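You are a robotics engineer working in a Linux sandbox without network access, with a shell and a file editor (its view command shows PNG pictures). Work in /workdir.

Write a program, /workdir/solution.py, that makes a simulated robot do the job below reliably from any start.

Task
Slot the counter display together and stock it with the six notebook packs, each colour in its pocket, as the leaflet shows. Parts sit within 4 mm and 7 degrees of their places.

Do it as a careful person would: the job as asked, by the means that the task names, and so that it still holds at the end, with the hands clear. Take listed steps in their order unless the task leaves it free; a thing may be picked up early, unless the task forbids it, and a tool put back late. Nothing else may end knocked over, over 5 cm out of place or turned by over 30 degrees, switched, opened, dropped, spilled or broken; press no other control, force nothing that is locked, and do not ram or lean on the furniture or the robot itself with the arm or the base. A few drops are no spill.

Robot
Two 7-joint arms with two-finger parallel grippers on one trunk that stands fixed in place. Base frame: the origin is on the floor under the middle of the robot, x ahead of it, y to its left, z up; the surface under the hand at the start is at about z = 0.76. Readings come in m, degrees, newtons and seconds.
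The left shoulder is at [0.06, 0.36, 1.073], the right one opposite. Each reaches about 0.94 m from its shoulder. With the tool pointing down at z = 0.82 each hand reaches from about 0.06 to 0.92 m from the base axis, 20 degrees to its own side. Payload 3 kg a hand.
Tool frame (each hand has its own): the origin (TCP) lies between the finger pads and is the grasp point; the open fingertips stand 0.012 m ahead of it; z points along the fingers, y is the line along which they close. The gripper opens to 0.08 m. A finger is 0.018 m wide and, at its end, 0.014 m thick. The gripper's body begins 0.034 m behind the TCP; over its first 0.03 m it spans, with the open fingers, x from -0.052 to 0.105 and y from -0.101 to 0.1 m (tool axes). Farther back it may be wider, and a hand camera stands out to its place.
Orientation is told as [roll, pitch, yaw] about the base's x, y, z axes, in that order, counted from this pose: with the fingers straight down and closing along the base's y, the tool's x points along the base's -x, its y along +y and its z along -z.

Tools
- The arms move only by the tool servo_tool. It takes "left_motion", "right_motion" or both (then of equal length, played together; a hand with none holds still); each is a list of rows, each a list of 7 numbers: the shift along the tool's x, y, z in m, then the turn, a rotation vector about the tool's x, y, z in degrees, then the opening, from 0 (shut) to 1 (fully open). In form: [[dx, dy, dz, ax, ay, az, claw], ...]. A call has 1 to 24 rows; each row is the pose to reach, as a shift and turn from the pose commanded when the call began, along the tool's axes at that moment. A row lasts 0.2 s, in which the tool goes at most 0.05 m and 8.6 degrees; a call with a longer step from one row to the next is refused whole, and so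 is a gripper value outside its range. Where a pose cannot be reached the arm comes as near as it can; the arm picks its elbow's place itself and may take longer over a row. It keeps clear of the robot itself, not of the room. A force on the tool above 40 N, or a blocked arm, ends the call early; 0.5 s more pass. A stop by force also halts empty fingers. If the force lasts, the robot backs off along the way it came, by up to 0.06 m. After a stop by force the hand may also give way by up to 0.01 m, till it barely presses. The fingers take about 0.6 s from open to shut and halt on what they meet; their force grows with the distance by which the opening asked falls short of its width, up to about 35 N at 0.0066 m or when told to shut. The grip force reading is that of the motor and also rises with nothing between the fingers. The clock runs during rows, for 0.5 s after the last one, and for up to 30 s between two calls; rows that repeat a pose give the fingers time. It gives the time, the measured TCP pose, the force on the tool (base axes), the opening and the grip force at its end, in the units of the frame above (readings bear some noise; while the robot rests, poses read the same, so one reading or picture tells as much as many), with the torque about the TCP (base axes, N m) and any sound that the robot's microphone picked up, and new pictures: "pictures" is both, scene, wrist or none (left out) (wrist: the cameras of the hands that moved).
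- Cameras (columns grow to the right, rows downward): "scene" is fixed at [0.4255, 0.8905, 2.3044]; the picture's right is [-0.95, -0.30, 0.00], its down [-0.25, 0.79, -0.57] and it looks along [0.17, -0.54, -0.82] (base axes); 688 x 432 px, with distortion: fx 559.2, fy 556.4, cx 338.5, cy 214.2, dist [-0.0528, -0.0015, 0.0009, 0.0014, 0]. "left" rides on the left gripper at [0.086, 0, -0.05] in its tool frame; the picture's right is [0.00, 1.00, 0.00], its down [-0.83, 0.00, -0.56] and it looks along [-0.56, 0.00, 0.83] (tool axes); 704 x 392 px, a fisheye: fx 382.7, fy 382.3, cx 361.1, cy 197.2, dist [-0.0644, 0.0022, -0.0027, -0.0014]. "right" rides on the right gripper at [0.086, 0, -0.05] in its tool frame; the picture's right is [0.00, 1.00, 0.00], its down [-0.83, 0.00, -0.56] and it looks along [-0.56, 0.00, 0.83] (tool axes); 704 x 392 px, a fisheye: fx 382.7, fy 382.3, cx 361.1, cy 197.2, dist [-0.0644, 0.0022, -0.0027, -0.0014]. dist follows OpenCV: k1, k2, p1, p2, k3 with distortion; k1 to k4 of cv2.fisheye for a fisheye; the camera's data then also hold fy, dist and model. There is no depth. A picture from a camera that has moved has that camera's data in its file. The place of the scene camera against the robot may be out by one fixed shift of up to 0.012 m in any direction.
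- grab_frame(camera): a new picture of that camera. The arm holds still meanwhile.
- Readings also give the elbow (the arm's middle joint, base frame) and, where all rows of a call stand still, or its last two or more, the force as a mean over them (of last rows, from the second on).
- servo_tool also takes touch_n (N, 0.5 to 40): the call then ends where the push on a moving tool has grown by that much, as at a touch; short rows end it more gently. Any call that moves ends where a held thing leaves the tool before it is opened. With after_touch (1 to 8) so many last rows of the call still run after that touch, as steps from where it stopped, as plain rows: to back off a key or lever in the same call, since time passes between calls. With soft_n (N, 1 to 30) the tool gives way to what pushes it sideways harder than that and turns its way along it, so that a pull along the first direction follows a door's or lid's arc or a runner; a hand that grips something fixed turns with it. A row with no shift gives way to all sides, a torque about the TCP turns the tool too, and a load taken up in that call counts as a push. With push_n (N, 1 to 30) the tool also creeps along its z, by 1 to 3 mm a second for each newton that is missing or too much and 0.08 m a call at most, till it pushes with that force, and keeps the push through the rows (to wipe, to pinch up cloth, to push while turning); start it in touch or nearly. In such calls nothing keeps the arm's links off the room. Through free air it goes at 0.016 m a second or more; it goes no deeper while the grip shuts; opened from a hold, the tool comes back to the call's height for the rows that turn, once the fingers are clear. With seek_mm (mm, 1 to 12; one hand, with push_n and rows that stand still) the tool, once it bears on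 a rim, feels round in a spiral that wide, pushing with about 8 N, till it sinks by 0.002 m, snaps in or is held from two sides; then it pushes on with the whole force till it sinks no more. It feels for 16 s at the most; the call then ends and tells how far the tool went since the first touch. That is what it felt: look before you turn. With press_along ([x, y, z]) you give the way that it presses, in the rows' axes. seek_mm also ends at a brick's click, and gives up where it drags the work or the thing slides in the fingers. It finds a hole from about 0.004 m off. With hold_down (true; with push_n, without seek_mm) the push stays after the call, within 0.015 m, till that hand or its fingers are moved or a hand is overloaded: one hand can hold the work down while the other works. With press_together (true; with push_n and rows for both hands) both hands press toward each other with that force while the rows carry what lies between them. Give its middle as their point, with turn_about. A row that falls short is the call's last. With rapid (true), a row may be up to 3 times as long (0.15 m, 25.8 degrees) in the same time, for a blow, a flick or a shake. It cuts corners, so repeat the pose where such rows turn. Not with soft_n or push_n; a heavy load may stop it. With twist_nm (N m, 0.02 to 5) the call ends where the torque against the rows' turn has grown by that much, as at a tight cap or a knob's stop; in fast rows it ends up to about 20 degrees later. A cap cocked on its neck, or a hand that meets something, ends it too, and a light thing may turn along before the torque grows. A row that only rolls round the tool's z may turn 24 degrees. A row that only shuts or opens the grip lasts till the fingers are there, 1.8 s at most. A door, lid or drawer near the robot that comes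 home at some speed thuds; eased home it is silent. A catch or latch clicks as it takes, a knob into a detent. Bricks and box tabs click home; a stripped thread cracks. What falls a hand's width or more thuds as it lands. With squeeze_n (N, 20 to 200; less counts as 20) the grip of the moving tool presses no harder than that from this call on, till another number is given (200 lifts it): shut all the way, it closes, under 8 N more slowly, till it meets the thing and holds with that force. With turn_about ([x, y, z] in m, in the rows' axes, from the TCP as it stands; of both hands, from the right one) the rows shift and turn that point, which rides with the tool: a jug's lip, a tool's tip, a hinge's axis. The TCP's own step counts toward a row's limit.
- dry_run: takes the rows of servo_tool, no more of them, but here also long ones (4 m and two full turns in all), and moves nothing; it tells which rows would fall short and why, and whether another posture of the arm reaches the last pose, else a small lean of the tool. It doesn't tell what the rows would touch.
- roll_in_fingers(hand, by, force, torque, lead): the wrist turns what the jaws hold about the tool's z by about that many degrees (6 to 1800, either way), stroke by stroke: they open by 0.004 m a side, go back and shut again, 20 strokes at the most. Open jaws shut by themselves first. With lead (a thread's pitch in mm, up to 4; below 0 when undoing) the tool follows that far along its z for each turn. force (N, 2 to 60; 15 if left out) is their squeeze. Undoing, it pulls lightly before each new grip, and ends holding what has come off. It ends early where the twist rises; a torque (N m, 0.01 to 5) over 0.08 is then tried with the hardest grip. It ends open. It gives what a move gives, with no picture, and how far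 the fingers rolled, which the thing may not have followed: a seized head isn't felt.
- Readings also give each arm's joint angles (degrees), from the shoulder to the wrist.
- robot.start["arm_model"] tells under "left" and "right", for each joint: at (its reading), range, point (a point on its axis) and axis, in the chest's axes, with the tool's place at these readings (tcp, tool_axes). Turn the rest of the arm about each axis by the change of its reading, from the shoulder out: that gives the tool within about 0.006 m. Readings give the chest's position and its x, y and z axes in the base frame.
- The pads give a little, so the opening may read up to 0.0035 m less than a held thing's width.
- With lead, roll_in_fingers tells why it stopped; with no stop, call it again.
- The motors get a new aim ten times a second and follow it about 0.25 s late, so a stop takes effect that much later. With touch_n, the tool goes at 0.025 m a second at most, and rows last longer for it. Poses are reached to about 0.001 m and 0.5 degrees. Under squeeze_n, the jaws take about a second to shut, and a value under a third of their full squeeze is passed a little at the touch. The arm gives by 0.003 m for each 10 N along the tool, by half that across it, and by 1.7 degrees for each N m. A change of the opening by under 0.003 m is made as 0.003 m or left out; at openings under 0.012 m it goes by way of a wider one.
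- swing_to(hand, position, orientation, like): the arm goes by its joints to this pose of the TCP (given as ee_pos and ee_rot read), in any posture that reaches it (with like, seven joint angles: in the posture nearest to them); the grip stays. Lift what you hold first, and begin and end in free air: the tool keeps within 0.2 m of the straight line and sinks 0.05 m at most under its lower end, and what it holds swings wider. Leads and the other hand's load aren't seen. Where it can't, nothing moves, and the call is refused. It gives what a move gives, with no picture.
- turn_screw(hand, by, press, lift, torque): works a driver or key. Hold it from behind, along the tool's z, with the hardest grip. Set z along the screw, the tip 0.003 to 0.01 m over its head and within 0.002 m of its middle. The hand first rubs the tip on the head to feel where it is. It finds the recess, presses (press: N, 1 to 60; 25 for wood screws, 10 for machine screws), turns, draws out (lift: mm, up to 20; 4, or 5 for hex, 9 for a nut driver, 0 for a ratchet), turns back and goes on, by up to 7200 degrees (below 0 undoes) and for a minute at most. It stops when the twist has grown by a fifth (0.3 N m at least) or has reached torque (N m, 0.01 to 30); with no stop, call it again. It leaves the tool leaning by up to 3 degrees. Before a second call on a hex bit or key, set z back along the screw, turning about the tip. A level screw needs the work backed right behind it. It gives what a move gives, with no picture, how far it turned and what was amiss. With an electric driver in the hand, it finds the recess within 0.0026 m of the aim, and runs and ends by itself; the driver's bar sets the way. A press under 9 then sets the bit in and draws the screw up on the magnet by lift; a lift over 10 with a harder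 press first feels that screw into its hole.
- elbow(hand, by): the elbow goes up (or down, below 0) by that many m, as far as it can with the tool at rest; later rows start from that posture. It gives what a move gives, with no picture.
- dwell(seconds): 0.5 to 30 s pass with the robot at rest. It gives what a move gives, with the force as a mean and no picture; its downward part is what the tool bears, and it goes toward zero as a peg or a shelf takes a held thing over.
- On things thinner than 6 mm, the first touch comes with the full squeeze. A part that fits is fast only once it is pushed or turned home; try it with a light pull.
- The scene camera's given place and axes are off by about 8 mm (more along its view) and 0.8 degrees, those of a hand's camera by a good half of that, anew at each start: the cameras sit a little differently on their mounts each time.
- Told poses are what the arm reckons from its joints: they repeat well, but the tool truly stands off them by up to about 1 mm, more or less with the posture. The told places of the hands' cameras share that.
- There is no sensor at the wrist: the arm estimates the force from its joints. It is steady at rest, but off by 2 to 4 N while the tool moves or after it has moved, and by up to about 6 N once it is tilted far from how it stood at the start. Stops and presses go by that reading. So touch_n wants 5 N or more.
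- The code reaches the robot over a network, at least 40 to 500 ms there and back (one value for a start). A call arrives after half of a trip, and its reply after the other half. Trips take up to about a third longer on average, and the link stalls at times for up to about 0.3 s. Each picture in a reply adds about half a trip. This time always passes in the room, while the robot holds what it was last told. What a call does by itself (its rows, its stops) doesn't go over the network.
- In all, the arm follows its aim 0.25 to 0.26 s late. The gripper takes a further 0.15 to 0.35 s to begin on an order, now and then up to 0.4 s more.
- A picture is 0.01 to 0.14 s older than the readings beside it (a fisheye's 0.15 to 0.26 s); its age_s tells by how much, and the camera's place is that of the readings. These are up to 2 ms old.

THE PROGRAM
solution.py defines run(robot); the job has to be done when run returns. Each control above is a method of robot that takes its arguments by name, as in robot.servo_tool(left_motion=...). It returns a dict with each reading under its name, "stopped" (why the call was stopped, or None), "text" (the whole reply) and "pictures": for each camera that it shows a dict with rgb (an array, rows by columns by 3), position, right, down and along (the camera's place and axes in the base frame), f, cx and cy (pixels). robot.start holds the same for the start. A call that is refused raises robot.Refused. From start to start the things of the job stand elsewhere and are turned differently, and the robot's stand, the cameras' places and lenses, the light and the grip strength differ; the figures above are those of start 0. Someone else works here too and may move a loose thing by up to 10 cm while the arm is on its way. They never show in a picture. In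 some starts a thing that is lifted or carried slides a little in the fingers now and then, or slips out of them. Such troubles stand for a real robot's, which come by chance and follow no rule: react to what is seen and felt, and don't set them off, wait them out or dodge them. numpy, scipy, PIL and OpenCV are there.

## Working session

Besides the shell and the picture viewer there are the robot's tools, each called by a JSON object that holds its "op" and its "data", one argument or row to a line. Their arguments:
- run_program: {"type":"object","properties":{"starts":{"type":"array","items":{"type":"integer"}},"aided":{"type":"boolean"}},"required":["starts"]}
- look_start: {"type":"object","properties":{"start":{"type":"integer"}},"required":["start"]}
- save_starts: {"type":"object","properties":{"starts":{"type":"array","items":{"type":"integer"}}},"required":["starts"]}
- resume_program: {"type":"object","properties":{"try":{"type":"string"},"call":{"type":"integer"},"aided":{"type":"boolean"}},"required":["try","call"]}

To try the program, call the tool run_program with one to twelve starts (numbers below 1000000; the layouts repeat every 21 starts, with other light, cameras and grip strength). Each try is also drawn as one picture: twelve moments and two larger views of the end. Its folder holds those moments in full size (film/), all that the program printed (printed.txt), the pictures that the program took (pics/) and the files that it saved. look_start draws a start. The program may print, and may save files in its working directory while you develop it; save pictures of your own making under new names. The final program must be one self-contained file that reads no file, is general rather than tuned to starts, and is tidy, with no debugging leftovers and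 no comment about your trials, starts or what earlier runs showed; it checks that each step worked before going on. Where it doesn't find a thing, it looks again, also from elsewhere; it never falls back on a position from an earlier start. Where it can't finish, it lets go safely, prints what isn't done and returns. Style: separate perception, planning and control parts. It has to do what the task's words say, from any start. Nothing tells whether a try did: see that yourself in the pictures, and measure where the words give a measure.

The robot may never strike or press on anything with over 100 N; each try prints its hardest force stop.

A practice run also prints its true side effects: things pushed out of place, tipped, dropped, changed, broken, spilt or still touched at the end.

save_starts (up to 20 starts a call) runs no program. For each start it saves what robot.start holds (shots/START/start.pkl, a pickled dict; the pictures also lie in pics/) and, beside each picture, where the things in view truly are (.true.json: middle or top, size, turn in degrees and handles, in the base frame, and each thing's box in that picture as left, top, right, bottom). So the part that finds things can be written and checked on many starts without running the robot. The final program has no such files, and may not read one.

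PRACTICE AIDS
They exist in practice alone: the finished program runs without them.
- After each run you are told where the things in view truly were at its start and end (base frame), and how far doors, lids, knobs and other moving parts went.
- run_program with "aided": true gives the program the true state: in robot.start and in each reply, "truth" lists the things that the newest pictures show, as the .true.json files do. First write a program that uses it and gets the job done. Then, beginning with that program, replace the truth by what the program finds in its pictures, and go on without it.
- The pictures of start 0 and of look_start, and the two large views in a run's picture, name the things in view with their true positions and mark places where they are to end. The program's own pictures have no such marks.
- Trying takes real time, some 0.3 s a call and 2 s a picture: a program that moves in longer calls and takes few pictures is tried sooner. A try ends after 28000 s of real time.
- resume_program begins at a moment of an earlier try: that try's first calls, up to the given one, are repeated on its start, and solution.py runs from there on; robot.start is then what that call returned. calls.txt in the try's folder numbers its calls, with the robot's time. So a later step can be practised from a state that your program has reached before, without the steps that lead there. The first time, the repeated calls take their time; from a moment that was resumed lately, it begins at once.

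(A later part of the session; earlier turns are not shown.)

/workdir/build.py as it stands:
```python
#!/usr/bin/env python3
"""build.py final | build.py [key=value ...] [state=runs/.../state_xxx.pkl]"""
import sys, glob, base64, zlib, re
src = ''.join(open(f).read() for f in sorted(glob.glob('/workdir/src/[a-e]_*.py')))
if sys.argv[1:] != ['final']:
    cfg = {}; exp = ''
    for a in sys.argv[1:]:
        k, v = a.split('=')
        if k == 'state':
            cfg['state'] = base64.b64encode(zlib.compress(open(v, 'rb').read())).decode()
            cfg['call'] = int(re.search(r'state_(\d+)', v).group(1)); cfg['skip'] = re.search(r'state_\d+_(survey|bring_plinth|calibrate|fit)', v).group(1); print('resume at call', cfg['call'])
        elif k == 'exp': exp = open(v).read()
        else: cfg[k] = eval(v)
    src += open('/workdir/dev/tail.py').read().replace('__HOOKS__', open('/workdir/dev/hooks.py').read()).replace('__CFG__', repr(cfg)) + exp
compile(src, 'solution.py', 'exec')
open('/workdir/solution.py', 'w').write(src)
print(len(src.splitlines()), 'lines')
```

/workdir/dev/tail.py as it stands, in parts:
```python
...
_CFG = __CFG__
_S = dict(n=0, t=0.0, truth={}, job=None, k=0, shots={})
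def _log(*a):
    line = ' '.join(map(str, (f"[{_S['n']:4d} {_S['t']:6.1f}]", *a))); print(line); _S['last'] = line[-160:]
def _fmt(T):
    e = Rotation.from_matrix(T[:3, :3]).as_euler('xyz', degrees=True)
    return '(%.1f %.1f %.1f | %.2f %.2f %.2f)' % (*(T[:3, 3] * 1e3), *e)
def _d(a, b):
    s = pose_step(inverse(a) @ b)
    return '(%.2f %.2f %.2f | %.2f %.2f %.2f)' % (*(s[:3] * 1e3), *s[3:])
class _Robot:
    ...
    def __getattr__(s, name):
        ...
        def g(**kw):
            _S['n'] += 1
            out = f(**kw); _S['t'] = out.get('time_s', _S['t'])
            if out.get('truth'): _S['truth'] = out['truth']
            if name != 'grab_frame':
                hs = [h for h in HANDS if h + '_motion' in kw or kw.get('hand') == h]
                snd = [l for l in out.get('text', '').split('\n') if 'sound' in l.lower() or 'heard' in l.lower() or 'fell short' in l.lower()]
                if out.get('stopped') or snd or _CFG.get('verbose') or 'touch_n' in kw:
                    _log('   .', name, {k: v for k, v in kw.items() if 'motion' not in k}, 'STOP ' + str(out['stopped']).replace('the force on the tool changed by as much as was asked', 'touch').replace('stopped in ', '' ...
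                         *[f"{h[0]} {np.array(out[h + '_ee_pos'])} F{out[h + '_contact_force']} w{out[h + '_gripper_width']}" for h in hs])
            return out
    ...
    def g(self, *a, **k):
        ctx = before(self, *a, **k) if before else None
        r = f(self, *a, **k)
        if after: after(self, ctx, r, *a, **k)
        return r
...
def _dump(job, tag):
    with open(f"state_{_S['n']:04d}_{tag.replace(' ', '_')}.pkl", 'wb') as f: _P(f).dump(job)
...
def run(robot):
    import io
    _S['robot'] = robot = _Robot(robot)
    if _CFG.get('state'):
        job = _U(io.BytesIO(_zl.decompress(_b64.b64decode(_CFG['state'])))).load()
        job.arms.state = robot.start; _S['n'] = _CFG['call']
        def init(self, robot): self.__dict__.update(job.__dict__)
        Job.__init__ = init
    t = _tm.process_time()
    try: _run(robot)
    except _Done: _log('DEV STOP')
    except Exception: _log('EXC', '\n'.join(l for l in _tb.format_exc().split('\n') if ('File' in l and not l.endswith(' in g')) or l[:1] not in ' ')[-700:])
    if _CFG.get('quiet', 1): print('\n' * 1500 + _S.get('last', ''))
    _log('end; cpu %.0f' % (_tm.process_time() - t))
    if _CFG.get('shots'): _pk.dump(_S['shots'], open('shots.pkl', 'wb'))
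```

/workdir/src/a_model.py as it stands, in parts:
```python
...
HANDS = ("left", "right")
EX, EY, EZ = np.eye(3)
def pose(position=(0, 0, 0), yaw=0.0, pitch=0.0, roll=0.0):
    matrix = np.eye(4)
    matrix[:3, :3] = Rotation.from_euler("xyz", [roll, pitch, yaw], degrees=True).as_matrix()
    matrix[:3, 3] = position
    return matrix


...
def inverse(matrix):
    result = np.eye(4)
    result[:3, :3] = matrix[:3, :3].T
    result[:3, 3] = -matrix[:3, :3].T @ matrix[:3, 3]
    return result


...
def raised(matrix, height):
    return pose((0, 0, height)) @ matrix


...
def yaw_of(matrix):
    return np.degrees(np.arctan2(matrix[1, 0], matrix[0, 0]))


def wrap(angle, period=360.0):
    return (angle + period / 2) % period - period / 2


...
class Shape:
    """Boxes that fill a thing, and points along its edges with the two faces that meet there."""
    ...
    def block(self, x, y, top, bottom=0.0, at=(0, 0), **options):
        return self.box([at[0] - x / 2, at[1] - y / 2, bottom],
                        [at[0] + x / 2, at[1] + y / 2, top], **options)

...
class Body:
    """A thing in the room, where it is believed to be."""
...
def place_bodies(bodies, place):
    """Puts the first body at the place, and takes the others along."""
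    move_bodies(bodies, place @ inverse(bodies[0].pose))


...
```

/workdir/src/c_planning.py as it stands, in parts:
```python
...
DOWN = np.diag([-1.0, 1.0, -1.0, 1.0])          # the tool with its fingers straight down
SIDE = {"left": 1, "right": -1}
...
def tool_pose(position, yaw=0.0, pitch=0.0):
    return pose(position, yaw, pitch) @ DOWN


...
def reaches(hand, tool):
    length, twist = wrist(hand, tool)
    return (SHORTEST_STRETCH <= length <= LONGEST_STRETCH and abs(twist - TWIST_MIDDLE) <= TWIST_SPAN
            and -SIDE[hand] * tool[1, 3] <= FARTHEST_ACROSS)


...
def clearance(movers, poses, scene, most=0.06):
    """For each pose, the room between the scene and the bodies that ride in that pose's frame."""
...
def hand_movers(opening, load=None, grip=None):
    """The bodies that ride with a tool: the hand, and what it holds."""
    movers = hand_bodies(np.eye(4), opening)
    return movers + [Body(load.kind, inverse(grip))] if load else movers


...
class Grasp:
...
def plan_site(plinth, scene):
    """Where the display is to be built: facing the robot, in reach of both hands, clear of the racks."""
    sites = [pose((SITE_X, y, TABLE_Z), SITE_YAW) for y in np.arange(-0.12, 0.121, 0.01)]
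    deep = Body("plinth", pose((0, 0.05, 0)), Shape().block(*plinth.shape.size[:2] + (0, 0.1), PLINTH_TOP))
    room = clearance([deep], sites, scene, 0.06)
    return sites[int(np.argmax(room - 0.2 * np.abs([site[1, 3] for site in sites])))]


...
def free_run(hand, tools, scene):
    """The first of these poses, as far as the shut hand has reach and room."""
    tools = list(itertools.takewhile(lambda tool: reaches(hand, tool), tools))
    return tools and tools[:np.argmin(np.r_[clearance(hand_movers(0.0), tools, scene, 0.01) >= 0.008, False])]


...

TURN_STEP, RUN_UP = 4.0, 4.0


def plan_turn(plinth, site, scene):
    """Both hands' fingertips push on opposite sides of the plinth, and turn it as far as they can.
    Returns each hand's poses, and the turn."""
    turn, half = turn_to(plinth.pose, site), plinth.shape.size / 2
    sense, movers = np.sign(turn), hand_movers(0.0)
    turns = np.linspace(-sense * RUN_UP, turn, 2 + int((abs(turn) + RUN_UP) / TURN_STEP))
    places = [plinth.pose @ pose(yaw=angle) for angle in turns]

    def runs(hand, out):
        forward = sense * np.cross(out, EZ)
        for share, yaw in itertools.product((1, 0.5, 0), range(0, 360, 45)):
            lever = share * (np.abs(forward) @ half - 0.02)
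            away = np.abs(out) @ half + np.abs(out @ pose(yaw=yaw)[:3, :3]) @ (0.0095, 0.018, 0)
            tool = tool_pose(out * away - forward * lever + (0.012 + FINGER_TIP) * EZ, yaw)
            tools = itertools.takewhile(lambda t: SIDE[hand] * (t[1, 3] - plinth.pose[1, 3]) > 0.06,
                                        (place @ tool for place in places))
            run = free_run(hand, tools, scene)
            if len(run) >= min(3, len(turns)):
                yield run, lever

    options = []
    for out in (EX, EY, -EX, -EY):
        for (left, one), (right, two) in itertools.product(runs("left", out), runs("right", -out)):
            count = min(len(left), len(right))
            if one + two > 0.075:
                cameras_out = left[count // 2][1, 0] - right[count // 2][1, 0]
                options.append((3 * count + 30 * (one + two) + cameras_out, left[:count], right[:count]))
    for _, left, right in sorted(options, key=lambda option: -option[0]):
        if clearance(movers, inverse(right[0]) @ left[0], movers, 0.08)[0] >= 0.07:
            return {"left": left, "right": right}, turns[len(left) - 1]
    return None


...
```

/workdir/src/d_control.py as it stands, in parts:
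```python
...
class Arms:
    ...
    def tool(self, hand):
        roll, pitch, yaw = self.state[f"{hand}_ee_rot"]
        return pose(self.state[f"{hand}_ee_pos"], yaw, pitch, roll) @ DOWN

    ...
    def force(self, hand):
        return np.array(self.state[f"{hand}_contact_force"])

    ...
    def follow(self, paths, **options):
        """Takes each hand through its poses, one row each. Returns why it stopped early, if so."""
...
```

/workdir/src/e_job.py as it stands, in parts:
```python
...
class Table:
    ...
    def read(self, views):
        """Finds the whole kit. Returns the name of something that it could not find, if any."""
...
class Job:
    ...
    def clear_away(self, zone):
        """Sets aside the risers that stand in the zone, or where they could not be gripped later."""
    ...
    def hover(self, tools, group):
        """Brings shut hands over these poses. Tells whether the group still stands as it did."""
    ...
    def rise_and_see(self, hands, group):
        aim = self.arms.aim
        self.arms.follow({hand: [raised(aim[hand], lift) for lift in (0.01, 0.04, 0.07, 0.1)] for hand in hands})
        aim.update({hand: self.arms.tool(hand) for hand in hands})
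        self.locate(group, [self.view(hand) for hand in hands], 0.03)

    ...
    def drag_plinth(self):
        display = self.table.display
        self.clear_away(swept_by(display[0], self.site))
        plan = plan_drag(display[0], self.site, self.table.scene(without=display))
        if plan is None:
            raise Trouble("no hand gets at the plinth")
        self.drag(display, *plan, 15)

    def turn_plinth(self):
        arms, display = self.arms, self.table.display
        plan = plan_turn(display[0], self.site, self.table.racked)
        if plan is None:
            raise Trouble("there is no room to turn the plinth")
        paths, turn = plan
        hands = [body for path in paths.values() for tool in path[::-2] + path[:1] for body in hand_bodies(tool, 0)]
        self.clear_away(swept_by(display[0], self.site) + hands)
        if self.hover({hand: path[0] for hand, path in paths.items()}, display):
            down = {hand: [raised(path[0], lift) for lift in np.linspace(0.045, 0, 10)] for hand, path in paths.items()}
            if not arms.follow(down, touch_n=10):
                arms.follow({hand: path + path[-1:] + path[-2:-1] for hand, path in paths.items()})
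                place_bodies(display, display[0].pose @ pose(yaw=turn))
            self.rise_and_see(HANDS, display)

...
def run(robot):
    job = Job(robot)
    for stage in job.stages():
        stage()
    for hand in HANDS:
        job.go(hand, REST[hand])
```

{"op": "resume_program", "data": {
  "try": "006_start0",
  "call": 14
}}

```text
start 0: the program ran to its end; ended at 355 s after 175 calls; force stops 0; side effects: none; picture: runs/011_start0/film.png
truly, at the start (base frame, m): display plinth middle [0.747, -0.062, 0.773], turned 136.0 degrees; stepped side panel middle [0.78, 0.274, 0.842], turned -90.0 degrees; stepped side panel middle [0.82, 0.274, 0.842], turned -90.0 degrees; stepped side panel middle [0.86, 0.274, 0.842], turned -90.0 degrees; price board middle [0.62, 0.265, 0.788], turned -90.0 degrees; low cross board middle [0.7, 0.265, 0.803], turned -90.0 degrees; high cross board middle [0.74, 0.265, 0.818], turned -90.0 degrees; tall cross board middle [0.9, 0.265, 0.833], turned -90.0 degrees; low riser middle [0.542, 0.264, 0.775], turned 112.0 degrees; low riser middle [0.481, 0.075, 0.775], turned 63.0 degrees; tall riser middle [0.506, -0.312, 0.79], turned -153.0 degrees; tall riser middle [0.435, -0.107, 0.79], turned -162.0 degrees; blue notebook pack middle [0.756, -0.438, 0.839], turned -85.0 degrees; orange notebook pack middle [0.804, -0.303, 0.839], turned -85.0 degrees; red notebook pack middle [0.684, -0.314, 0.839], turned -85.0 degrees; green notebook pack middle [0.816, -0.432, 0.839], turned -85.0 degrees
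truly, at the end (base frame, m): display plinth middle [0.544, -0.05, 0.773], turned -148.0 degrees; stepped side panel middle [0.78, 0.274, 0.842], turned -90.0 degrees; stepped side panel middle [0.82, 0.274, 0.842], turned -90.0 degrees; stepped side panel middle [0.86, 0.274, 0.842], turned -90.0 degrees; price board middle [0.62, 0.265, 0.788], turned -90.0 degrees; low cross board middle [0.7, 0.265, 0.803], turned -90.0 degrees; high cross board middle [0.74, 0.265, 0.818], turned -90.0 degrees; tall cross board middle [0.9, 0.265, 0.833], turned -90.0 degrees; low riser middle [0.542, 0.264, 0.775], turned 112.0 degrees; low riser middle [0.416, 0.221, 0.775], turned 0.0 degrees; tall riser middle [0.515, -0.403, 0.79], turned -180.0 degrees; tall riser middle [0.389, -0.404, 0.79], turned -90.0 degrees; blue notebook pack middle [0.756, -0.438, 0.839], turned -85.0 degrees; orange notebook pack middle [0.804, -0.303, 0.839], turned -85.0 degrees; red notebook pack middle [0.684, -0.314, 0.839], turned -85.0 degrees; green notebook pack middle [0.816, -0.432, 0.839], turned -85.0 degrees
pose now lies on the row's line, as far along as the tool got l [0.6702 0.0187 0.7985] F[-1.5, -0.5, 0.0] w0.0 r [ 0.443  -0.1904  0.798 ] F[0.5, -0.8, 0.7] w0.0
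[ 178  335.9]  turned to (542.9 -50.0 760.0 | 0.00 0.00 -147.76)
[ 178  335.9]  turn
[ 186  352.8]    . servo_tool {'touch_n': 10} STOP row 10 (left hand): touch; the commanded pose now lies on the row's line, as far along as the tool got l [0.6699 0.0183 0.7984] F[-0.6, 0.4, -0.2] w0.0 r [ 0.4425 -0.1911  0.7941] F[1.0, 1.1, 0.0] w0.0
[ 189  354.4]  turned to (542.9 -50.0 760.0 | -0.00 0.00 -147.76)
[ 189  354.4] EXC Traceback (most recent call last):
  File "solution.py", line 1901, in run
  File "solution.py", line 1784, in run
  File "solution.py", line 1550, in bring_plinth
<run_path>.Trouble: the plinth could not be brought within reach




























































































































































































































































































































































































































































































































































































































































































































































































































































































































































































































































































































































































































































































































































































































































































































































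in run
  File "solution.py", line 1784, in run
  File "solution.py", line 1550, in bring_plinth
<run_path>.Trouble: the plinth could not be brought within reach
[ 189  354.4] end; cpu 14
```

```bash
cd /workdir; grep -v '^$' runs/011_start0/printed.txt | cut -c1-330 | tail -n +12; ls runs/011_start0
```

```text
[  47   85.7]   confirm plinth True (-2.42 -0.03 0.00 | -0.00 -0.00 0.02) sup 0.87
[  49   89.4]    . servo_tool {'touch_n': 6} STOP row 7 (right hand): touch; the commanded pose now lies on the row's line, as far along as the tool got r [ 0.6248 -0.0557  0.7982] F[0.0, 0.7, 1.1] w0.0
[  49   89.4]   lower 12.0 left 5.6
[  52   96.2]   confirm plinth True (-2.81 -0.79 0.00 | 0.00 0.00 -0.92) sup 0.98
[  52   96.2]  dragged to (539.8 -52.0 760.0 | 0.00 0.00 135.27)
[  52   96.2]  turn
[  55  101.8]   confirm tall riser True (2.76 0.01 0.00 | 0.00 -0.00 0.26) sup 0.87
[  58  107.7]    . servo_tool {'touch_n': 8}  r [ 0.5068 -0.3116  0.8203] F[0.2, -0.2, 1.3] w0.041
[  61  112.0]  close_on tall riser right (0.0 0.0 59.0 | 0.00 0.00 0.00) True w 0.0289
[  64  119.5]    . servo_tool {'touch_n': 8.0}  r [ 0.515  -0.3535  0.8187] F[0.0, 1.1, 2.9] w0.0289
[  64  119.5]   lower 17.0 left 1.6
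[  73  138.3]   confirm plinth True (1.81 0.13 0.00 | 0.00 0.00 -0.01) sup 0.90
[  74  142.8]    . servo_tool {'touch_n': 10}  l [0.5511 0.1123 0.7836] F[0.0, -1.7, -1.4] w0.0 r [ 0.4985 -0.1653  0.7837] F[1.0, 0.3, 0.7] w0.0
[  78  149.2]   confirm plinth True (-3.77 1.78 0.00 | 0.00 0.00 -3.93) sup 0.94
[  78  149.2]  turned to (542.6 -51.3 760.0 | 0.00 0.00 -165.28)
[  78  149.2]  turn
[  83  162.3]   confirm plinth True (0.86 -0.91 -0.00 | -0.00 -0.00 0.03) sup 0.78
[  84  166.1]    . servo_tool {'touch_n': 10}  l [0.6875 0.0146 0.7836] F[-0.9, 0.2, -0.7] w0.0 r [ 0.405  -0.1555  0.7843] F[-0.4, 0.4, -0.3] w0.0
[  88  170.4]   confirm plinth True (-0.94 0.82 0.00 | -0.00 0.00 -6.29) sup 0.93
[  88  170.4]  turned to (542.8 -50.7 760.0 | -0.00 -0.00 -147.79)
[  88  170.4]  turn
[  91  176.9]   confirm tall riser True (-1.32 0.99 -0.00 | -0.00 -0.00 0.08) sup 0.78
[  94  182.5]    . servo_tool {'touch_n': 8}  r [ 0.5135 -0.3527  0.8193] F[0.1, 0.6, -0.2] w0.041
[  96  185.7]  close_on tall riser right (0.0 0.0 59.0 | 0.00 0.00 0.00) True w 0.0289
[  99  192.6]    . servo_tool {'touch_n': 8.0}  r [ 0.5156 -0.4031  0.8192] F[-0.6, -0.9, 4.7] w0.0289
[  99  192.6]   lower 17.0 left 1.7
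[ 107  207.7]   confirm plinth True (0.05 -1.15 -0.00 | 0.00 0.00 0.03) sup 0.85
[ 108  211.3]    . servo_tool {'touch_n': 10} STOP row 10 (left hand): touch; the commanded pose now lies on the row's line, as far along as the tool got l [0.6706 0.0173 0.7985] F[-0.7, 0.7, -0.7] w0.0 r [ 0.4423 -0.1915  0.7946] F[-0.3, 0.2, -0.3] w0.0
[ 111  212.9]  turned to (542.7 -50.0 760.0 | 0.00 -0.00 -147.75)
[ 111  212.9]  turn
[ 117  227.5]    . servo_tool {'touch_n': 10} STOP row 10 (left hand): touch; the commanded pose now lies on the row's line, as far along as the tool got l [0.6702 0.0183 0.7984] F[-1.4, -1.1, -1.0] w0.0 r [ 0.4428 -0.191   0.7952] F[0.4, 0.0, 0.0] w0.0
[ 120  229.1]  turned to (542.9 -49.8 760.0 | -0.00 0.00 -147.75)
[ 120  229.1]  turn
[ 127  244.9]    . servo_tool {'touch_n': 10} STOP row 10 (left hand): touch; the commanded pose now lies on the row's line, as far along as the tool got l [0.6695 0.019  0.7983] F[-0.6, -0.2, -0.8] w0.0 r [ 0.4423 -0.1901  0.7953] F[0.1, -1.0, -0.2] w0.0
[ 130  246.4]  turned to (543.1 -49.9 760.0 | 0.00 0.00 -147.77)
[ 130  246.4]  turn
[ 135  258.6]   confirm plinth True (0.90 -0.77 -0.00 | -0.00 -0.00 -0.01) sup 0.84
[ 136  262.3]    . servo_tool {'touch_n': 10} STOP row 10 (left hand): touch; the commanded pose now lies on the row's line, as far along as the tool got l [0.671  0.018  0.7987] F[-0.4, -0.8, -1.0] w0.0 r [ 0.4427 -0.191   0.7951] F[0.7, -0.8, -0.3] w0.0
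[ 139  263.9]  turned to (542.7 -50.1 760.0 | -0.00 0.00 -147.74)
[ 139  263.9]  turn
[ 146  281.0]    . servo_tool {'touch_n': 10} STOP row 10 (left hand): touch; the commanded pose now lies on the row's line, as far along as the tool got l [0.6694 0.0188 0.7985] F[-1.5, -0.3, -0.6] w0.0 r [ 0.4429 -0.1913  0.7938] F[0.8, -0.9, -0.5] w0.0
[ 149  282.6]  turned to (542.7 -49.9 760.0 | -0.00 0.00 -147.74)
[ 149  282.6]  turn
[ 155  297.2]    . servo_tool {'touch_n': 10} STOP row 9 (left hand): touch; the commanded pose now lies on the row's line, as far along as the tool got l [0.6698 0.0182 0.7982] F[-1.4, -0.7, -0.8] w0.0 r [ 0.443  -0.1906  0.7972] F[-1.6, -1.4, 0.8] w0.0
[ 158  298.7]  turned to (542.9 -49.7 760.0 | -0.00 0.00 -147.75)
[ 158  298.7]  turn
[ 164  314.5]    . servo_tool {'touch_n': 10} STOP row 10 (left hand): touch; the commanded pose now lies on the row's line, as far along as the tool got l [0.6697 0.0189 0.7983] F[-0.1, 0.2, -0.8] w0.0 r [ 0.4427 -0.1905  0.796 ] F[0.4, 2.0, 1.1] w0.0
[ 167  316.1]  turned to (542.7 -49.8 760.0 | 0.00 0.00 -147.74)
[ 167  316.1]  turn
[ 175  334.3]    . servo_tool {'touch_n': 10} STOP row 9 (left hand): touch; the commanded pose now lies on the row's line, as far along as the tool got l [0.6702 0.0187 0.7985] F[-1.5, -0.5, 0.0] w0.0 r [ 0.443  -0.1904  0.798 ] F[0.5, -0.8, 0.7] w0.0
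[ 178  335.9]  turned to (542.9 -50.0 760.0 | 0.00 0.00 -147.76)
[ 178  335.9]  turn
[ 186  352.8]    . servo_tool {'touch_n': 10} STOP row 10 (left hand): touch; the commanded pose now lies on the row's line, as far along as the tool got l [0.6699 0.0183 0.7984] F[-0.6, 0.4, -0.2] w0.0 r [ 0.4425 -0.1911  0.7941] F[1.0, 1.1, 0.0] w0.0
[ 189  354.4]  turned to (542.9 -50.0 760.0 | -0.00 0.00 -147.76)
[ 189  354.4] EXC Traceback (most recent call last):
  File "solution.py", line 1901, in run
  File "solution.py", line 1784, in run
  File "solution.py", line 1550, in bring_plinth
<run_path>.Trouble: the plinth could not be brought within reach
in run
  File "solution.py", line 1784, in run
  File "solution.py", line 1550, in bring_plinth
<run_path>.Trouble: the plinth could not be brought within reach
[ 189  354.4] end; cpu 14
calls.txt
film
film.png
pics
printed.txt
solution.py
state_0014_bring_plinth.pkl
```

```bash
cd /workdir; python - <<'EOF'
s=open('src/c_planning.py').read()
s=s.replace("TURN_STEP, RUN_UP = 4.0, 4.0\n\n\n","")
s=s.replace("turns = np.linspace(-sense * RUN_UP, turn, 2 + int((abs(turn) + RUN_UP) / TURN_STEP))","turns = np.linspace(0, turn + sense, 2 + int(abs(turn) / 4))")
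s=s.replace("@ (0.0095, 0.018, 0)\n","@ (0.0085, 0.0165, 0)\n")
s=s.replace('''            run = free_run(hand, tools, scene)
            if len(run) >= min(3, len(turns)):
                yield run, lever
''','''            run = free_run(hand, tools, scene)
            if len(run) >= min(3, len(turns)):
                yield run, lever, pose(0.008 * out @ tool[:3, :3])
''')
s=s.replace('''        for (left, one), (right, two) in itertools.product(runs("left", out), runs("right", -out)):
            count = min(len(left), len(right))
            if one + two > 0.075:
                cameras_out = left[count // 2][1, 0] - right[count // 2][1, 0]
                options.append((3 * count + 30 * (one + two) + cameras_out, left[:count], right[:count]))
    for _, left, right in sorted(options, key=lambda option: -option[0]):
        if clearance(movers, inverse(right[0]) @ left[0], movers, 0.08)[0] >= 0.07:
            return {"left": left, "right": right}, turns[len(left) - 1]
''','''        for pair in itertools.product(runs("left", out), runs("right", -out)):
            count, lever = min(len(run) for run, _, _ in pair), sum(lever for _, lever, _ in pair)
            left, right = ([run[0] @ off, *run[:count], run[count - 1] @ off] for run, _, off in pair)
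            cameras_out = left[count // 2][1, 0] - right[count // 2][1, 0]
            if lever > 0.075:
                options.append((3 * count + 30 * lever + cameras_out, left, right, turns[count - 1]))
    for _, left, right, turn in sorted(options, key=lambda option: -option[0]):
        if clearance(movers, inverse(right[1]) @ left[1], movers, 0.08)[0] >= 0.07:
            return {"left": left, "right": right}, turn
''')
s=s.replace('''    tools = list(itertools.takewhile(lambda tool: reaches(hand, tool), tools))
    return tools and tools[:np.argmin(np.r_[clearance(hand_movers(0.0), tools, scene, 0.01) >= 0.008, False])]''','''    tools = list(itertools.takewhile(lambda tool: reaches(hand, tool), tools))
    return tools and tools[:np.argmin(np.r_[clearance(hand_movers(0.0), tools, scene, 0.015) >= 0.012, False])]''')
open('src/c_planning.py','w').write(s)
s=open('src/e_job.py').read()
s=s.replace("arms.follow({hand: path + path[-1:] + path[-2:-1] for hand, path in paths.items()})","arms.follow({hand: path[:-1] + path[-2:] for hand, path in paths.items()})")
s=s.replace("for tool in path[::-2] + path[:1] for body","for tool in path[::-2] + path[:1] for body")
open('src/e_job.py','w').write(s)
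s=open('dev/tail.py').read()
s=s.replace("print(line); _S['last'] = line[-160:]","open('log.txt', 'a').write(line + '\\n'); _S['last'] = line[-160:]")
s=s.replace("    if _CFG.get('quiet', 1): print('\\n' * 1500 + _S.get('last', ''))\n","    print(_S.get('last', ''))\n")
s=s.replace(".replace('stopped in ', '')",".replace('stopped in ', '').replace(\"; the commanded pose now lies on the row's line, as far along as the tool got\", '')")
open('dev/tail.py','w').write(s)
EOF
python build.py overlays=1 stages=5 stoplen=300 state=runs/006_start0/state_0014_bring_plinth.pkl
```

```text
resume at call 14
1904 lines
```

{"op": "resume_program", "data": {
  "try": "006_start0",
  "call": 14
}}

```text
start 0: the program ran to its end; ended at 207 s after 88 calls; force stops 1, the hardest at 40 N; side effects: none; picture: runs/012_start0/film.png
truly, at the start (base frame, m): display plinth middle [0.747, -0.062, 0.773], turned 136.0 degrees; stepped side panel middle [0.78, 0.274, 0.842], turned -90.0 degrees; stepped side panel middle [0.82, 0.274, 0.842], turned -90.0 degrees; stepped side panel middle [0.86, 0.274, 0.842], turned -90.0 degrees; price board middle [0.62, 0.265, 0.788], turned -90.0 degrees; low cross board middle [0.7, 0.265, 0.803], turned -90.0 degrees; high cross board middle [0.74, 0.265, 0.818], turned -90.0 degrees; tall cross board middle [0.9, 0.265, 0.833], turned -90.0 degrees; low riser middle [0.542, 0.264, 0.775], turned 112.0 degrees; low riser middle [0.481, 0.075, 0.775], turned 63.0 degrees; tall riser middle [0.506, -0.312, 0.79], turned -153.0 degrees; tall riser middle [0.435, -0.107, 0.79], turned -162.0 degrees; blue notebook pack middle [0.756, -0.438, 0.839], turned -85.0 degrees; orange notebook pack middle [0.804,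 -0.303, 0.839], turned -85.0 degrees; red notebook pack middle [0.684, -0.314, 0.839], turned -85.0 degrees; green notebook pack middle [0.816, -0.432, 0.839], turned -85.0 degrees
truly, at the end (base frame, m): display plinth middle [0.549, -0.047, 0.773], turned -145.0 degrees; stepped side panel middle [0.78, 0.274, 0.842], turned -90.0 degrees; stepped side panel middle [0.82, 0.274, 0.842], turned -90.0 degrees; stepped side panel middle [0.86, 0.274, 0.842], turned -90.0 degrees; price board middle [0.62, 0.265, 0.788], turned -90.0 degrees; low cross board middle [0.7, 0.265, 0.803], turned -90.0 degrees; high cross board middle [0.74, 0.265, 0.818], turned -90.0 degrees; tall cross board middle [0.9, 0.265, 0.833], turned -90.0 degrees; low riser middle [0.542, 0.264, 0.775], turned 112.0 degrees; low riser middle [0.417, 0.222, 0.775], turned 0.0 degrees; tall riser middle [0.514, -0.353, 0.79], turned -180.0 degrees; tall riser middle [0.391, -0.405, 0.79], turned -90.0 degrees; blue notebook pack middle [0.756, -0.438, 0.839], turned -85.0 degrees; orange notebook pack middle [0.804, -0.303, 0.839], turned -85.0 degrees; red notebook pack middle [0.684, -0.314, 0.839], turned -85.0 degrees; green notebook pack middle [0.816, -0.432, 0.839], turned -85.0 degrees
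 in run
  File "solution.py", line 1547, in bring_plinth
  File "solution.py", line 1594, in turn_plinth
<run_path>.Trouble: there is no room to turn the plinth
```

```bash
cd /workdir; cut -c1-250 runs/012_start0/log.txt | grep -v "touch_n': 8}  " | tail -n +12; ls runs/012_start0
```

```text
[  46   88.1]    . servo_tool {'touch_n': 6} STOP row 9 (right hand): touch r [ 0.6237 -0.0553  0.7982] F[0.2, -0.2, 0.5] w0.0
[  46   88.1]   lower 12.0 left 6.2
[  49   94.9]   confirm plinth True (-2.76 -1.66 0.00 | 0.00 0.00 -0.51) sup 0.97
[  49   94.9]  dragged to (539.9 -49.9 760.0 | 0.00 0.00 135.66)
[  49   94.9]  turn
[  52  100.7]   confirm tall riser True (2.08 0.05 0.00 | 0.00 -0.00 0.26) sup 0.89
[  60  113.3]  close_on tall riser right (0.0 0.0 59.0 | 0.00 0.00 0.00) True w 0.0289
[  63  120.6]    . servo_tool {'touch_n': 8.0}  r [ 0.5149 -0.3529  0.8187] F[-1.8, -0.3, 4.7] w0.0289
[  63  120.6]   lower 17.0 left 1.4
[  72  139.9]   confirm plinth True (1.54 0.06 0.00 | 0.00 0.00 -0.01) sup 0.88
[  73  143.6]    . servo_tool {'touch_n': 10}  l [0.5848 0.0785 0.7841] F[-1.5, -0.6, -1.3] w0.0 r [ 0.5026 -0.1706  0.784 ] F[0.5, 0.2, 0.4] w0.0
[  77  150.1]   confirm plinth True (-2.13 0.37 0.00 | 0.00 0.00 -4.30) sup 0.94
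[  77  150.1]  turned to (540.9 -48.4 760.0 | 0.00 0.00 -160.98)
[  77  150.1]  turn
[  84  170.7]   confirm plinth True (-2.79 -2.18 -0.00 | -0.00 -0.00 -0.11) sup 0.74
[  85  174.4]    . servo_tool {'touch_n': 10}  l [0.4468 0.0483 0.784 ] F[-0.9, -0.2, 0.4] w0.0 r [ 0.6352 -0.1447  0.7836] F[0.4, -0.3, 0.3] w0.0
[  86  176.3]    . servo_tool {} STOP row 6 (left hand): the force on the tool passed its limit at 40 N (the readings are from after the stop); the commanded pose is now the measured one l [0.4382 0.0302 0.7839] F[0.0, 1.6, -1.0] w0.0 r [ 0.6449 -0.1
[  89  177.8]   confirm plinth True (-0.77 1.77 0.00 | -0.00 0.00 -10.89) sup 0.87
[  89  177.8]  turned to (544.5 -46.4 760.0 | -0.00 0.00 -155.98)
[  89  177.8]  turn
[  97  198.2]   confirm plinth True (4.21 -1.06 -0.00 | -0.00 -0.00 -0.00) sup 0.84
[  98  201.9]    . servo_tool {'touch_n': 10}  l [0.6911 0.0188 0.7836] F[-0.8, -1.1, 0.0] w0.0 r [ 0.4292 -0.1811  0.7842] F[1.0, -1.6, 1.3] w0.0
[ 102  205.9]   confirm plinth True (-4.20 5.63 0.00 | 0.00 0.00 -5.27) sup 0.78
[ 102  205.9]  turned to (547.0 -48.8 760.0 | -0.00 0.00 -145.50)
[ 102  205.9]  turn
[ 102  205.9] EXC Traceback (most recent call last):
  File "solution.py", line 1899, in run
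  File "solution.py", line 1782, in run
  File "solution.py", line 1547, in bring_plinth
  File "solution.py", line 1594, in turn_plinth
<run_path>.Trouble: there is no room to turn the plinth
[ 102  205.9] end; cpu 6
calls.txt
film
film.png
log.txt
pics
printed.txt
solution.py
state_0014_bring_plinth.pkl
```

```bash
cd /workdir; cat > dev/x_press.py <<'EOF'
def _stages(self):
    arms, table = self.arms, self.table
    self.site = plan_site(table.display[0], table.racked)
    self.drag_plinth()
    _dump(self, 'bring_plinth')
    r = [g[0] for g in table.loose]
    self.clear_away([Body('plinth', self.site, Shape().block(0.4, 0.5, 0.1))])
    _dump(self, 'bring_plinth')
    P = table.display[0]
    for k, (out, turn) in enumerate(((-EY, 50), (-EY, 30), (-EX, 45))):
        away = abs(out @ P.shape.size) / 2 + 0.016
        loc = {h: tool_pose(SIDE[h] * out * away + 0.024 * EZ, 0) for h in HANDS}
        for h in HANDS:
            yaw = min((0, 90, 180, 270), key=lambda y: abs(wrap(yaw_of(P.pose) + turn / 2 + y + 10 * SIDE[h])))
            loc[h] = tool_pose(SIDE[h] * out * (away + (0.008 if (yaw % 180 == 0) == (abs(out[1]) > 0) else 0)) + 0.024 * EZ, yaw)
        first = {h: P.pose @ loc[h] for h in HANDS}
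        _log('first', [_fmt(t @ DOWN) for t in first.values()])
        self.hover(first, table.display)
        arms.follow({h: [raised(first[h], l) for l in np.linspace(0.045, 0, 10)] for h in HANDS}, touch_n=10)
        arms.follow({h: [arms.aim[h]] * 10 for h in HANDS}, push_n=12, press_together=True)
        _log(arms.state['text'][:60], arms.state['stopped'], [(_d(first[h], arms.tool(h)), arms.force(h)) for h in HANDS], arms.state['text'].split('chest axes')[-1][50:600])
        c = P.pose.copy()
        paths = {h: [c @ pose(yaw=a) @ inverse(c) @ arms.aim[h] for a in np.linspace(0, turn, 2 + int(abs(turn) / 3))] for h in HANDS}
        arms.follow(paths, push_n=12, press_together=True)
        _log(arms.state['stopped'], [(_d(paths[h][-1], arms.tool(h)), arms.force(h)) for h in HANDS], arms.state['text'].split('chest axes')[-1][50:600])
        place_bodies(table.display, c @ pose(yaw=turn))
        arms.follow({h: [pose(P.pose[:3, :3] @ out * SIDE[h] * d) @ arms.aim[h] for d in (0.004, 0.008)] for h in HANDS})
        self.rise_and_see(HANDS, table.display)
        _log('now', _fmt(P.pose))
    return []
Job.stages = _stages
EOF
python build.py stoplen=300 state=runs/006_start0/state_0014_bring_plinth.pkl exp=dev/x_press.py
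```

```text
resume at call 14
1935 lines
```

{"op": "resume_program", "data": {
  "try": "006_start0",
  "call": 14
}}

```text
start 0: the program ran to its end; ended at 70 s after 26 calls; force stops 0; side effects: none; picture: runs/013_start0/film.png
truly, at the start (base frame, m): display plinth middle [0.747, -0.062, 0.773], turned 136.0 degrees; stepped side panel middle [0.78, 0.274, 0.842], turned -90.0 degrees; stepped side panel middle [0.82, 0.274, 0.842], turned -90.0 degrees; stepped side panel middle [0.86, 0.274, 0.842], turned -90.0 degrees; price board middle [0.62, 0.265, 0.788], turned -90.0 degrees; low cross board middle [0.7, 0.265, 0.803], turned -90.0 degrees; high cross board middle [0.74, 0.265, 0.818], turned -90.0 degrees; tall cross board middle [0.9, 0.265, 0.833], turned -90.0 degrees; low riser middle [0.542, 0.264, 0.775], turned 112.0 degrees; low riser middle [0.481, 0.075, 0.775], turned 63.0 degrees; tall riser middle [0.506, -0.312, 0.79], turned -153.0 degrees; tall riser middle [0.435, -0.107, 0.79], turned -162.0 degrees; blue notebook pack middle [0.756, -0.438, 0.839], turned -85.0 degrees; orange notebook pack middle [0.804, -0.303, 0.839], turned -85.0 degrees; red notebook pack middle [0.684, -0.314, 0.839], turned -85.0 degrees; green notebook pack middle [0.816, -0.432, 0.839], turned -85.0 degrees
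truly, at the end (base frame, m): display plinth middle [0.747, -0.062, 0.773], turned 136.0 degrees; stepped side panel middle [0.78, 0.274, 0.842], turned -90.0 degrees; stepped side panel middle [0.82, 0.274, 0.842], turned -90.0 degrees; stepped side panel middle [0.86, 0.274, 0.842], turned -90.0 degrees; price board middle [0.62, 0.265, 0.788], turned -90.0 degrees; low cross board middle [0.7, 0.265, 0.803], turned -90.0 degrees; high cross board middle [0.74, 0.265, 0.818], turned -90.0 degrees; tall cross board middle [0.9, 0.265, 0.833], turned -90.0 degrees; low riser middle [0.542, 0.264, 0.775], turned 112.0 degrees; low riser middle [0.455, 0.131, 0.775], turned 37.0 degrees; tall riser middle [0.506, -0.312, 0.79], turned -153.0 degrees; tall riser middle [0.39, -0.404, 0.79], turned -90.0 degrees; blue notebook pack middle [0.756, -0.438, 0.839], turned -85.0 degrees; orange notebook pack middle [0.804, -0.303, 0.839], turned -85.0 degrees; red notebook pack middle [0.684, -0.314, 0.839], turned -85.0 degrees; green notebook pack middle [0.816, -0.432, 0.839], turned -85.0 degrees
 travel
<run_path>.Trouble: the left hand did not arrive: stopped in row 6 (left hand): the held thing left the tool; the commanded pose is now the measured one
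```

```bash
cd /workdir; cut -c1-650 runs/013_start0/log.txt | grep -v "touch_n': 8" | sed -n '/first/,$p'; ls runs/013_start0
```

```text
calls.txt
film
film.png
log.txt
pics
printed.txt
solution.py
```

```bash
cd /workdir; cut -c1-450 runs/013_start0/log.txt | tail -n +5; cat runs/013_start0/calls.txt | tail -8; ls runs/013_start0/film
```

```text
[  25   44.6]   lower 17.0 left 2.0
[  33   60.2]    . servo_tool {'touch_n': 8}  l [0.4791 0.0765 0.7895] F[-0.4, -0.7, 0.0] w0.041
[  38   66.4]  close_on low riser left (0.0 0.0 29.0 | 0.00 0.00 0.00) True w 0.0292
[  40   70.0]    . servo_tool {} STOP row 6 (left hand): the held thing left the tool; the commanded pose is now the measured one l [0.4396 0.1665 0.8234] F[-0.9, -0.7, -0.7] w0.0243
[  40   70.0] TRAVEL FAIL left (479.6 75.8 823.7 | 0.15 -0.05 63.45) -> (415.0 221.4 804.0 | 0.00 0.00 0.00) at (439.6 166.5 823.4 | -0.20 0.00 24.10) q [20.5, 19.9, 12.5, 135.5, -9.8, 25.8, 104.6] -> [5.7, 11.1, 19.0, 151.1, -10.9, 18.5, 58.9] wrist (np.float64(0.4214572270601912), np.float64(97.6319681125118)) (np.float64(0.2995778290114212), np.float64(21.32482050994389)) other (390.2 -404.2 861.5 | 0.10 0.10 90.10) 
 time_s: 70.0
left_ee_pos: [0.4396, 0.1665, 0.8234]
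left_ee_rot: [-0.2, 0.0, 24.1]
left_contact_force: [-0.9, -0.7, -0.7]
left_wrist_torque: [0.23, 0.05, -0.16]
left_gripper_width: 0.0243
left_gripper_force: 0.0
left_joint angles: [5.7, 11.1, 19.0, 151.1, -10.9, 18.5, 58.9]
left_elbow: [0.194, 0.3189
[  40   70.0] EXC Traceback (most recent call last):
  File "solution.py", line 1899, in run
  File "solution.py", line 1781, in run
  File "solution.py", line 1908, in _stages
  File "solution.py", line 1584, in drag_plinth
  File "solution.py", line 1522, in clear_away
  File "solution.py", line 1377, in go
  File "solution.py", line 1868, in _trav
  File "solution.py", line 1187, in travel
<run_path>.Trouble: the left hand did not arrive: stopped in row 6 (left hand): the held thing left the tool; the commanded pose is now the measured one
[  40   70.0] end; cpu 2
33 60.2 s servo_tool
34 61.1 s servo_tool
35 62.3 s servo_tool
36 63.5 s servo_tool
37 64.6 s servo_tool
38 66.4 s servo_tool
39 68.2 s servo_tool
40 70.0 s servo_tool
00_19s.png
01_27s.png
02_27s.png
03_32s.png
04_41s.png
05_47s.png
06_47s.png
07_55s.png
08_60s.png
09_66s.png
10_66s.png
11_70s.png
```

View /workdir/runs/013_start0/film.png

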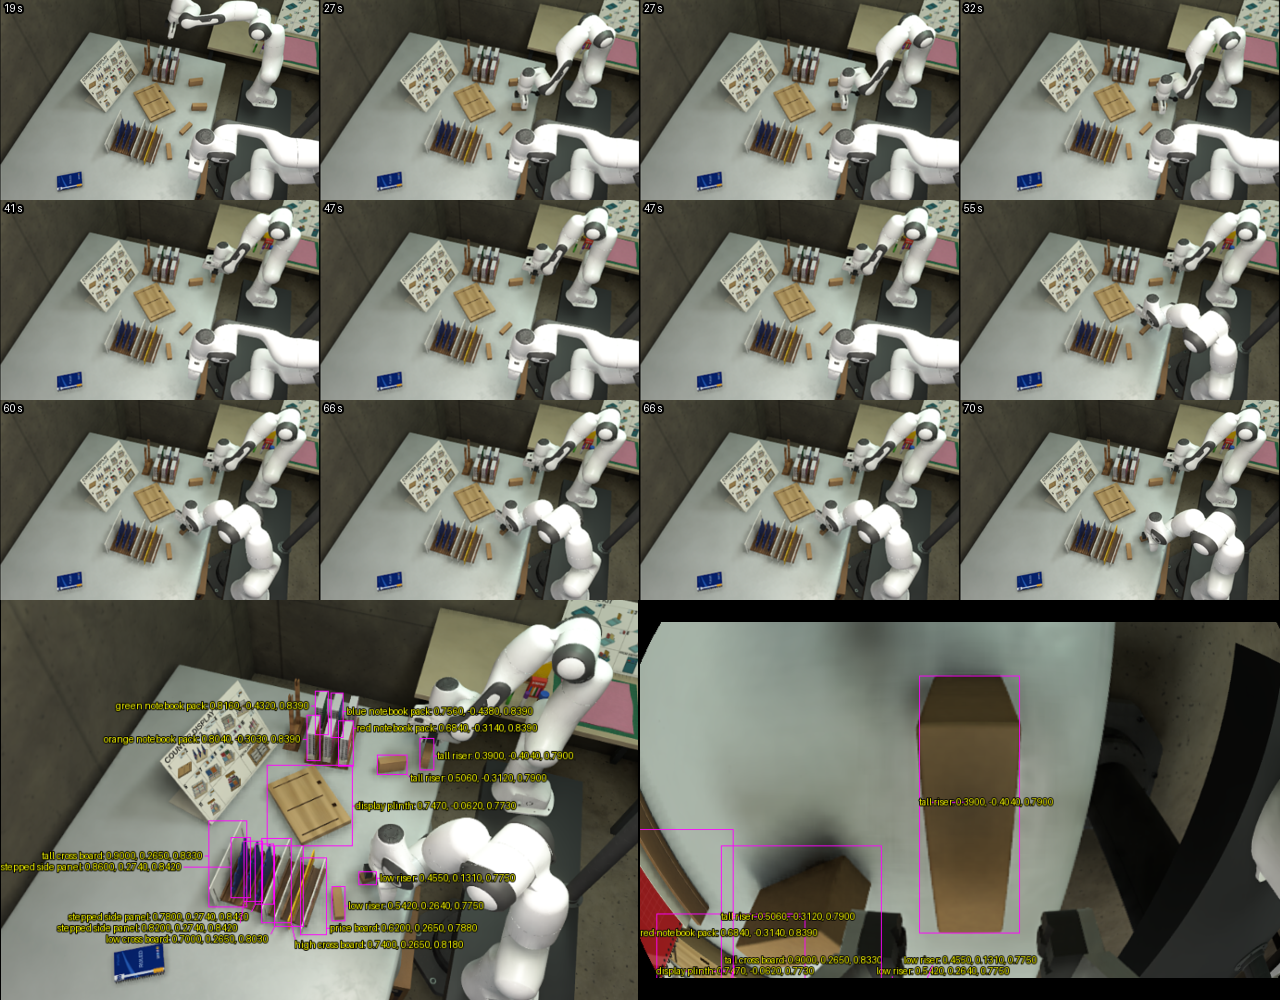

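{"op": "resume_program", "data": {
  "try": "006_start0",
  "call": 14
}}

```text
start 0: the program ran to its end; ended at 192 s after 78 calls; force stops 1, the hardest at 40 N; side effects: none; picture: runs/014_start0/film.png
truly, at the start (base frame, m): display plinth middle [0.747, -0.062, 0.773], turned 136.0 degrees; stepped side panel middle [0.78, 0.274, 0.842], turned -90.0 degrees; stepped side panel middle [0.82, 0.274, 0.842], turned -90.0 degrees; stepped side panel middle [0.86, 0.274, 0.842], turned -90.0 degrees; price board middle [0.62, 0.265, 0.788], turned -90.0 degrees; low cross board middle [0.7, 0.265, 0.803], turned -90.0 degrees; high cross board middle [0.74, 0.265, 0.818], turned -90.0 degrees; tall cross board middle [0.9, 0.265, 0.833], turned -90.0 degrees; low riser middle [0.542, 0.264, 0.775], turned 112.0 degrees; low riser middle [0.481, 0.075, 0.775], turned 63.0 degrees; tall riser middle [0.506, -0.312, 0.79], turned -153.0 degrees; tall riser middle [0.435, -0.107, 0.79], turned -162.0 degrees; blue notebook pack middle [0.756, -0.438, 0.839], turned -85.0 degrees; orange notebook pack middle [0.804, -0.303, 0.839], turned -85.0 degrees; red notebook pack middle [0.684, -0.314, 0.839], turned -85.0 degrees; green notebook pack middle [0.816, -0.432, 0.839], turned -85.0 degrees
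truly, at the end (base frame, m): display plinth middle [0.544, -0.049, 0.773], turned -92.0 degrees; stepped side panel middle [0.703, 0.256, 0.842], turned -117.0 degrees; stepped side panel middle [0.738, 0.238, 0.842], turned -117.0 degrees; stepped side panel middle [0.774, 0.22, 0.842], turned -117.0 degrees; price board middle [0.556, 0.321, 0.788], turned -117.0 degrees; low cross board middle [0.631, 0.292, 0.803], turned -117.0 degrees; high cross board middle [0.663, 0.266, 0.818], turned -117.0 degrees; tall cross board middle [0.806, 0.194, 0.833], turned -117.0 degrees; low riser middle [0.498, 0.276, 0.775], turned 73.0 degrees; low riser middle [0.416, 0.222, 0.775], turned 0.0 degrees; tall riser middle [0.512, -0.321, 0.79], turned -161.0 degrees; tall riser middle [0.391, -0.404, 0.79], turned -90.0 degrees; blue notebook pack middle [0.756, -0.438, 0.839], turned -85.0 degrees; orange notebook pack middle [0.804, -0.303, 0.839], turned -85.0 degrees; red notebook pack middle [0.684, -0.314, 0.839], turned -85.0 degrees; green notebook pack middle [0.816, -0.432, 0.839], turned -85.0 degrees
[  90  181.3] now (542.7 -47.8 760.0 | -0.00 -0.00 -91.66)
```

```bash
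cd /workdir; cut -c1-650 runs/014_start0/log.txt | grep -v "touch_n': 8" | sed -n '/first/,$p'; ls runs/014_start0
```

```text
[  52   99.3] first ['(626.0 35.6 784.0 | -0.00 -0.00 -44.36)', '(457.5 -136.7 784.0 | -0.00 -0.00 -44.36)']
[  58  115.8]   confirm plinth True (1.37 -1.05 0.00 | -0.00 0.00 0.02) sup 0.96
[  59  119.6]    . servo_tool {'touch_n': 10}  l [0.6262 0.0369 0.7832] F[-0.1, 0.6, -1.7] w0.0 r [ 0.4573 -0.1368  0.7836] F[1.8, -1.4, 2.4] w0.0
[  60  122.4] time_s: 122.4
left_ee_pos: [0.6184, 0.0283, 0.7835]
left_ee_ None [('(0.31 -10.53 0.50 | -0.40 0.20 -0.26)', array([ 7.1,  6.7, -0.5])), ('(0.43 11.46 0.80 | 0.30 -0.10 -0.06)', array([-10.2, -10.2,   4.8]))] 1, -0.0001, 1.0]]
[  61  126.8] None [('(13.45 -11.00 3.00 | -0.20 0.00 -0.26)', array([-1.1, 11.4, -2.2])), ('(-14.17 11.32 2.60 | 0.30 0.10 0.24)', array([  1. , -12.5,  -4.4]))] 001, 1.0]]
[  65  129.5] now (541.0 -48.3 760.0 | 0.00 -0.00 -169.86)
[  65  129.5] first ['(519.8 70.4 784.0 | -0.00 0.00 10.14)', '(562.2 -166.9 784.0 | -0.00 0.00 10.14)']
[  72  145.4]    . servo_tool {'touch_n': 10}  l [0.5202 0.0701 0.7846] F[-1.2, -1.1, -0.7] w0.0 r [ 0.5632 -0.1681  0.7828] F[0.2, -0.3, 2.1] w0.0
[  73  148.1] time_s: 148.1
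left_ee_pos: [0.5226, 0.0584, 0.7844]
left_ee_ None [('(-0.62 -12.25 -0.40 | -0.20 0.10 0.04)', array([-5.2, 12.2,  3.4])), ('(-0.64 9.52 0.80 | 0.40 0.10 0.34)', array([  1.8, -13.3,   3.4]))] 0.0, 1.0]]
[  74  151.4]    . servo_tool {'push_n': 12, 'press_together': True} STOP row 12 (left hand): the force on the tool passed its limit at 40 N (the readings are from after the stop); the commanded pose is now the measured one l [0.4682 0.0338 0.7807] F[-2.3, 2.9, 0.6] w0.0 r [ 0.614  -0.1327  0.7811] F[0.8, 0.6, -0.2] w0.0
[  74  151.4] stopped in row 12 (left hand): the force on the tool passed its limit at 40 N (the readings are from after the stop); the commanded pose is now the measured one [('(2.88 -10.67 3.30 | -0.30 -0.11 2.04)', array([-2.3,  2.9,  0.6])), ('(-1.26 9.05 2.90 | 0.19 0.50 2.43)', array([ 0.8,  0.6, -0.2]))] 0.0, 1.0]]
stops so far: 1, the hardest at 40 N
stopped in row 12 (left hand): the force on the tool passed its limit at 40 N (the readings are from after the stop); the commanded pose is now the measured one
[  78  154.1] now (541.9 -47.3 760.0 | 0.00 -0.00 -140.39)
[  78  154.1] first ['(664.4 54.0 784.0 | -0.00 -0.00 -50.39)', '(419.4 -148.7 784.0 | -0.00 -0.00 -50.39)']
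[  83  167.6]   confirm plinth True (-2.42 -0.31 -0.00 | -0.00 0.00 -0.01) sup 0.96
[  84  171.3]    . servo_tool {'touch_n': 10}  l [0.6648 0.0534 0.7843] F[-1.0, 0.0, 0.0] w0.0 r [ 0.4197 -0.149   0.7838] F[1.1, -0.4, 2.1] w0.0
[  85  174.1] time_s: 174.1
left_ee_pos: [0.6566, 0.0475, 0.7845]
left_ee_ None [('(-0.05 -10.19 -0.50 | -0.40 0.00 -0.29)', array([10.3,  5.9, -2.5])), ('(-0.63 12.40 0.50 | 0.30 -0.10 0.01)', array([-9.4, -7.3,  4.8]))] 0]]
stops so far: 1, the hardest at 40 N
[  86  178.3] None [('(12.14 -11.99 1.80 | -0.40 0.10 -0.09)', array([ 3.4, 10.5, -4.1])), ('(-13.38 12.00 2.10 | 0.60 0.20 0.11)', array([ -2.3, -12.8,  -4.2]))] 2, -0.0001, 1.0]]
stops so far: 1, the hardest at 40 N
[  90  181.3]   confirm plinth True (2.27 -0.67 0.00 | -0.00 -0.00 3.73) sup 0.95
[  90  181.3] now (542.7 -47.8 760.0 | -0.00 -0.00 -91.66)
[  92  191.6] end; cpu 4
calls.txt
film
film.png
log.txt
pics
printed.txt
solution.py
state_0052_bring_plinth.pkl
```

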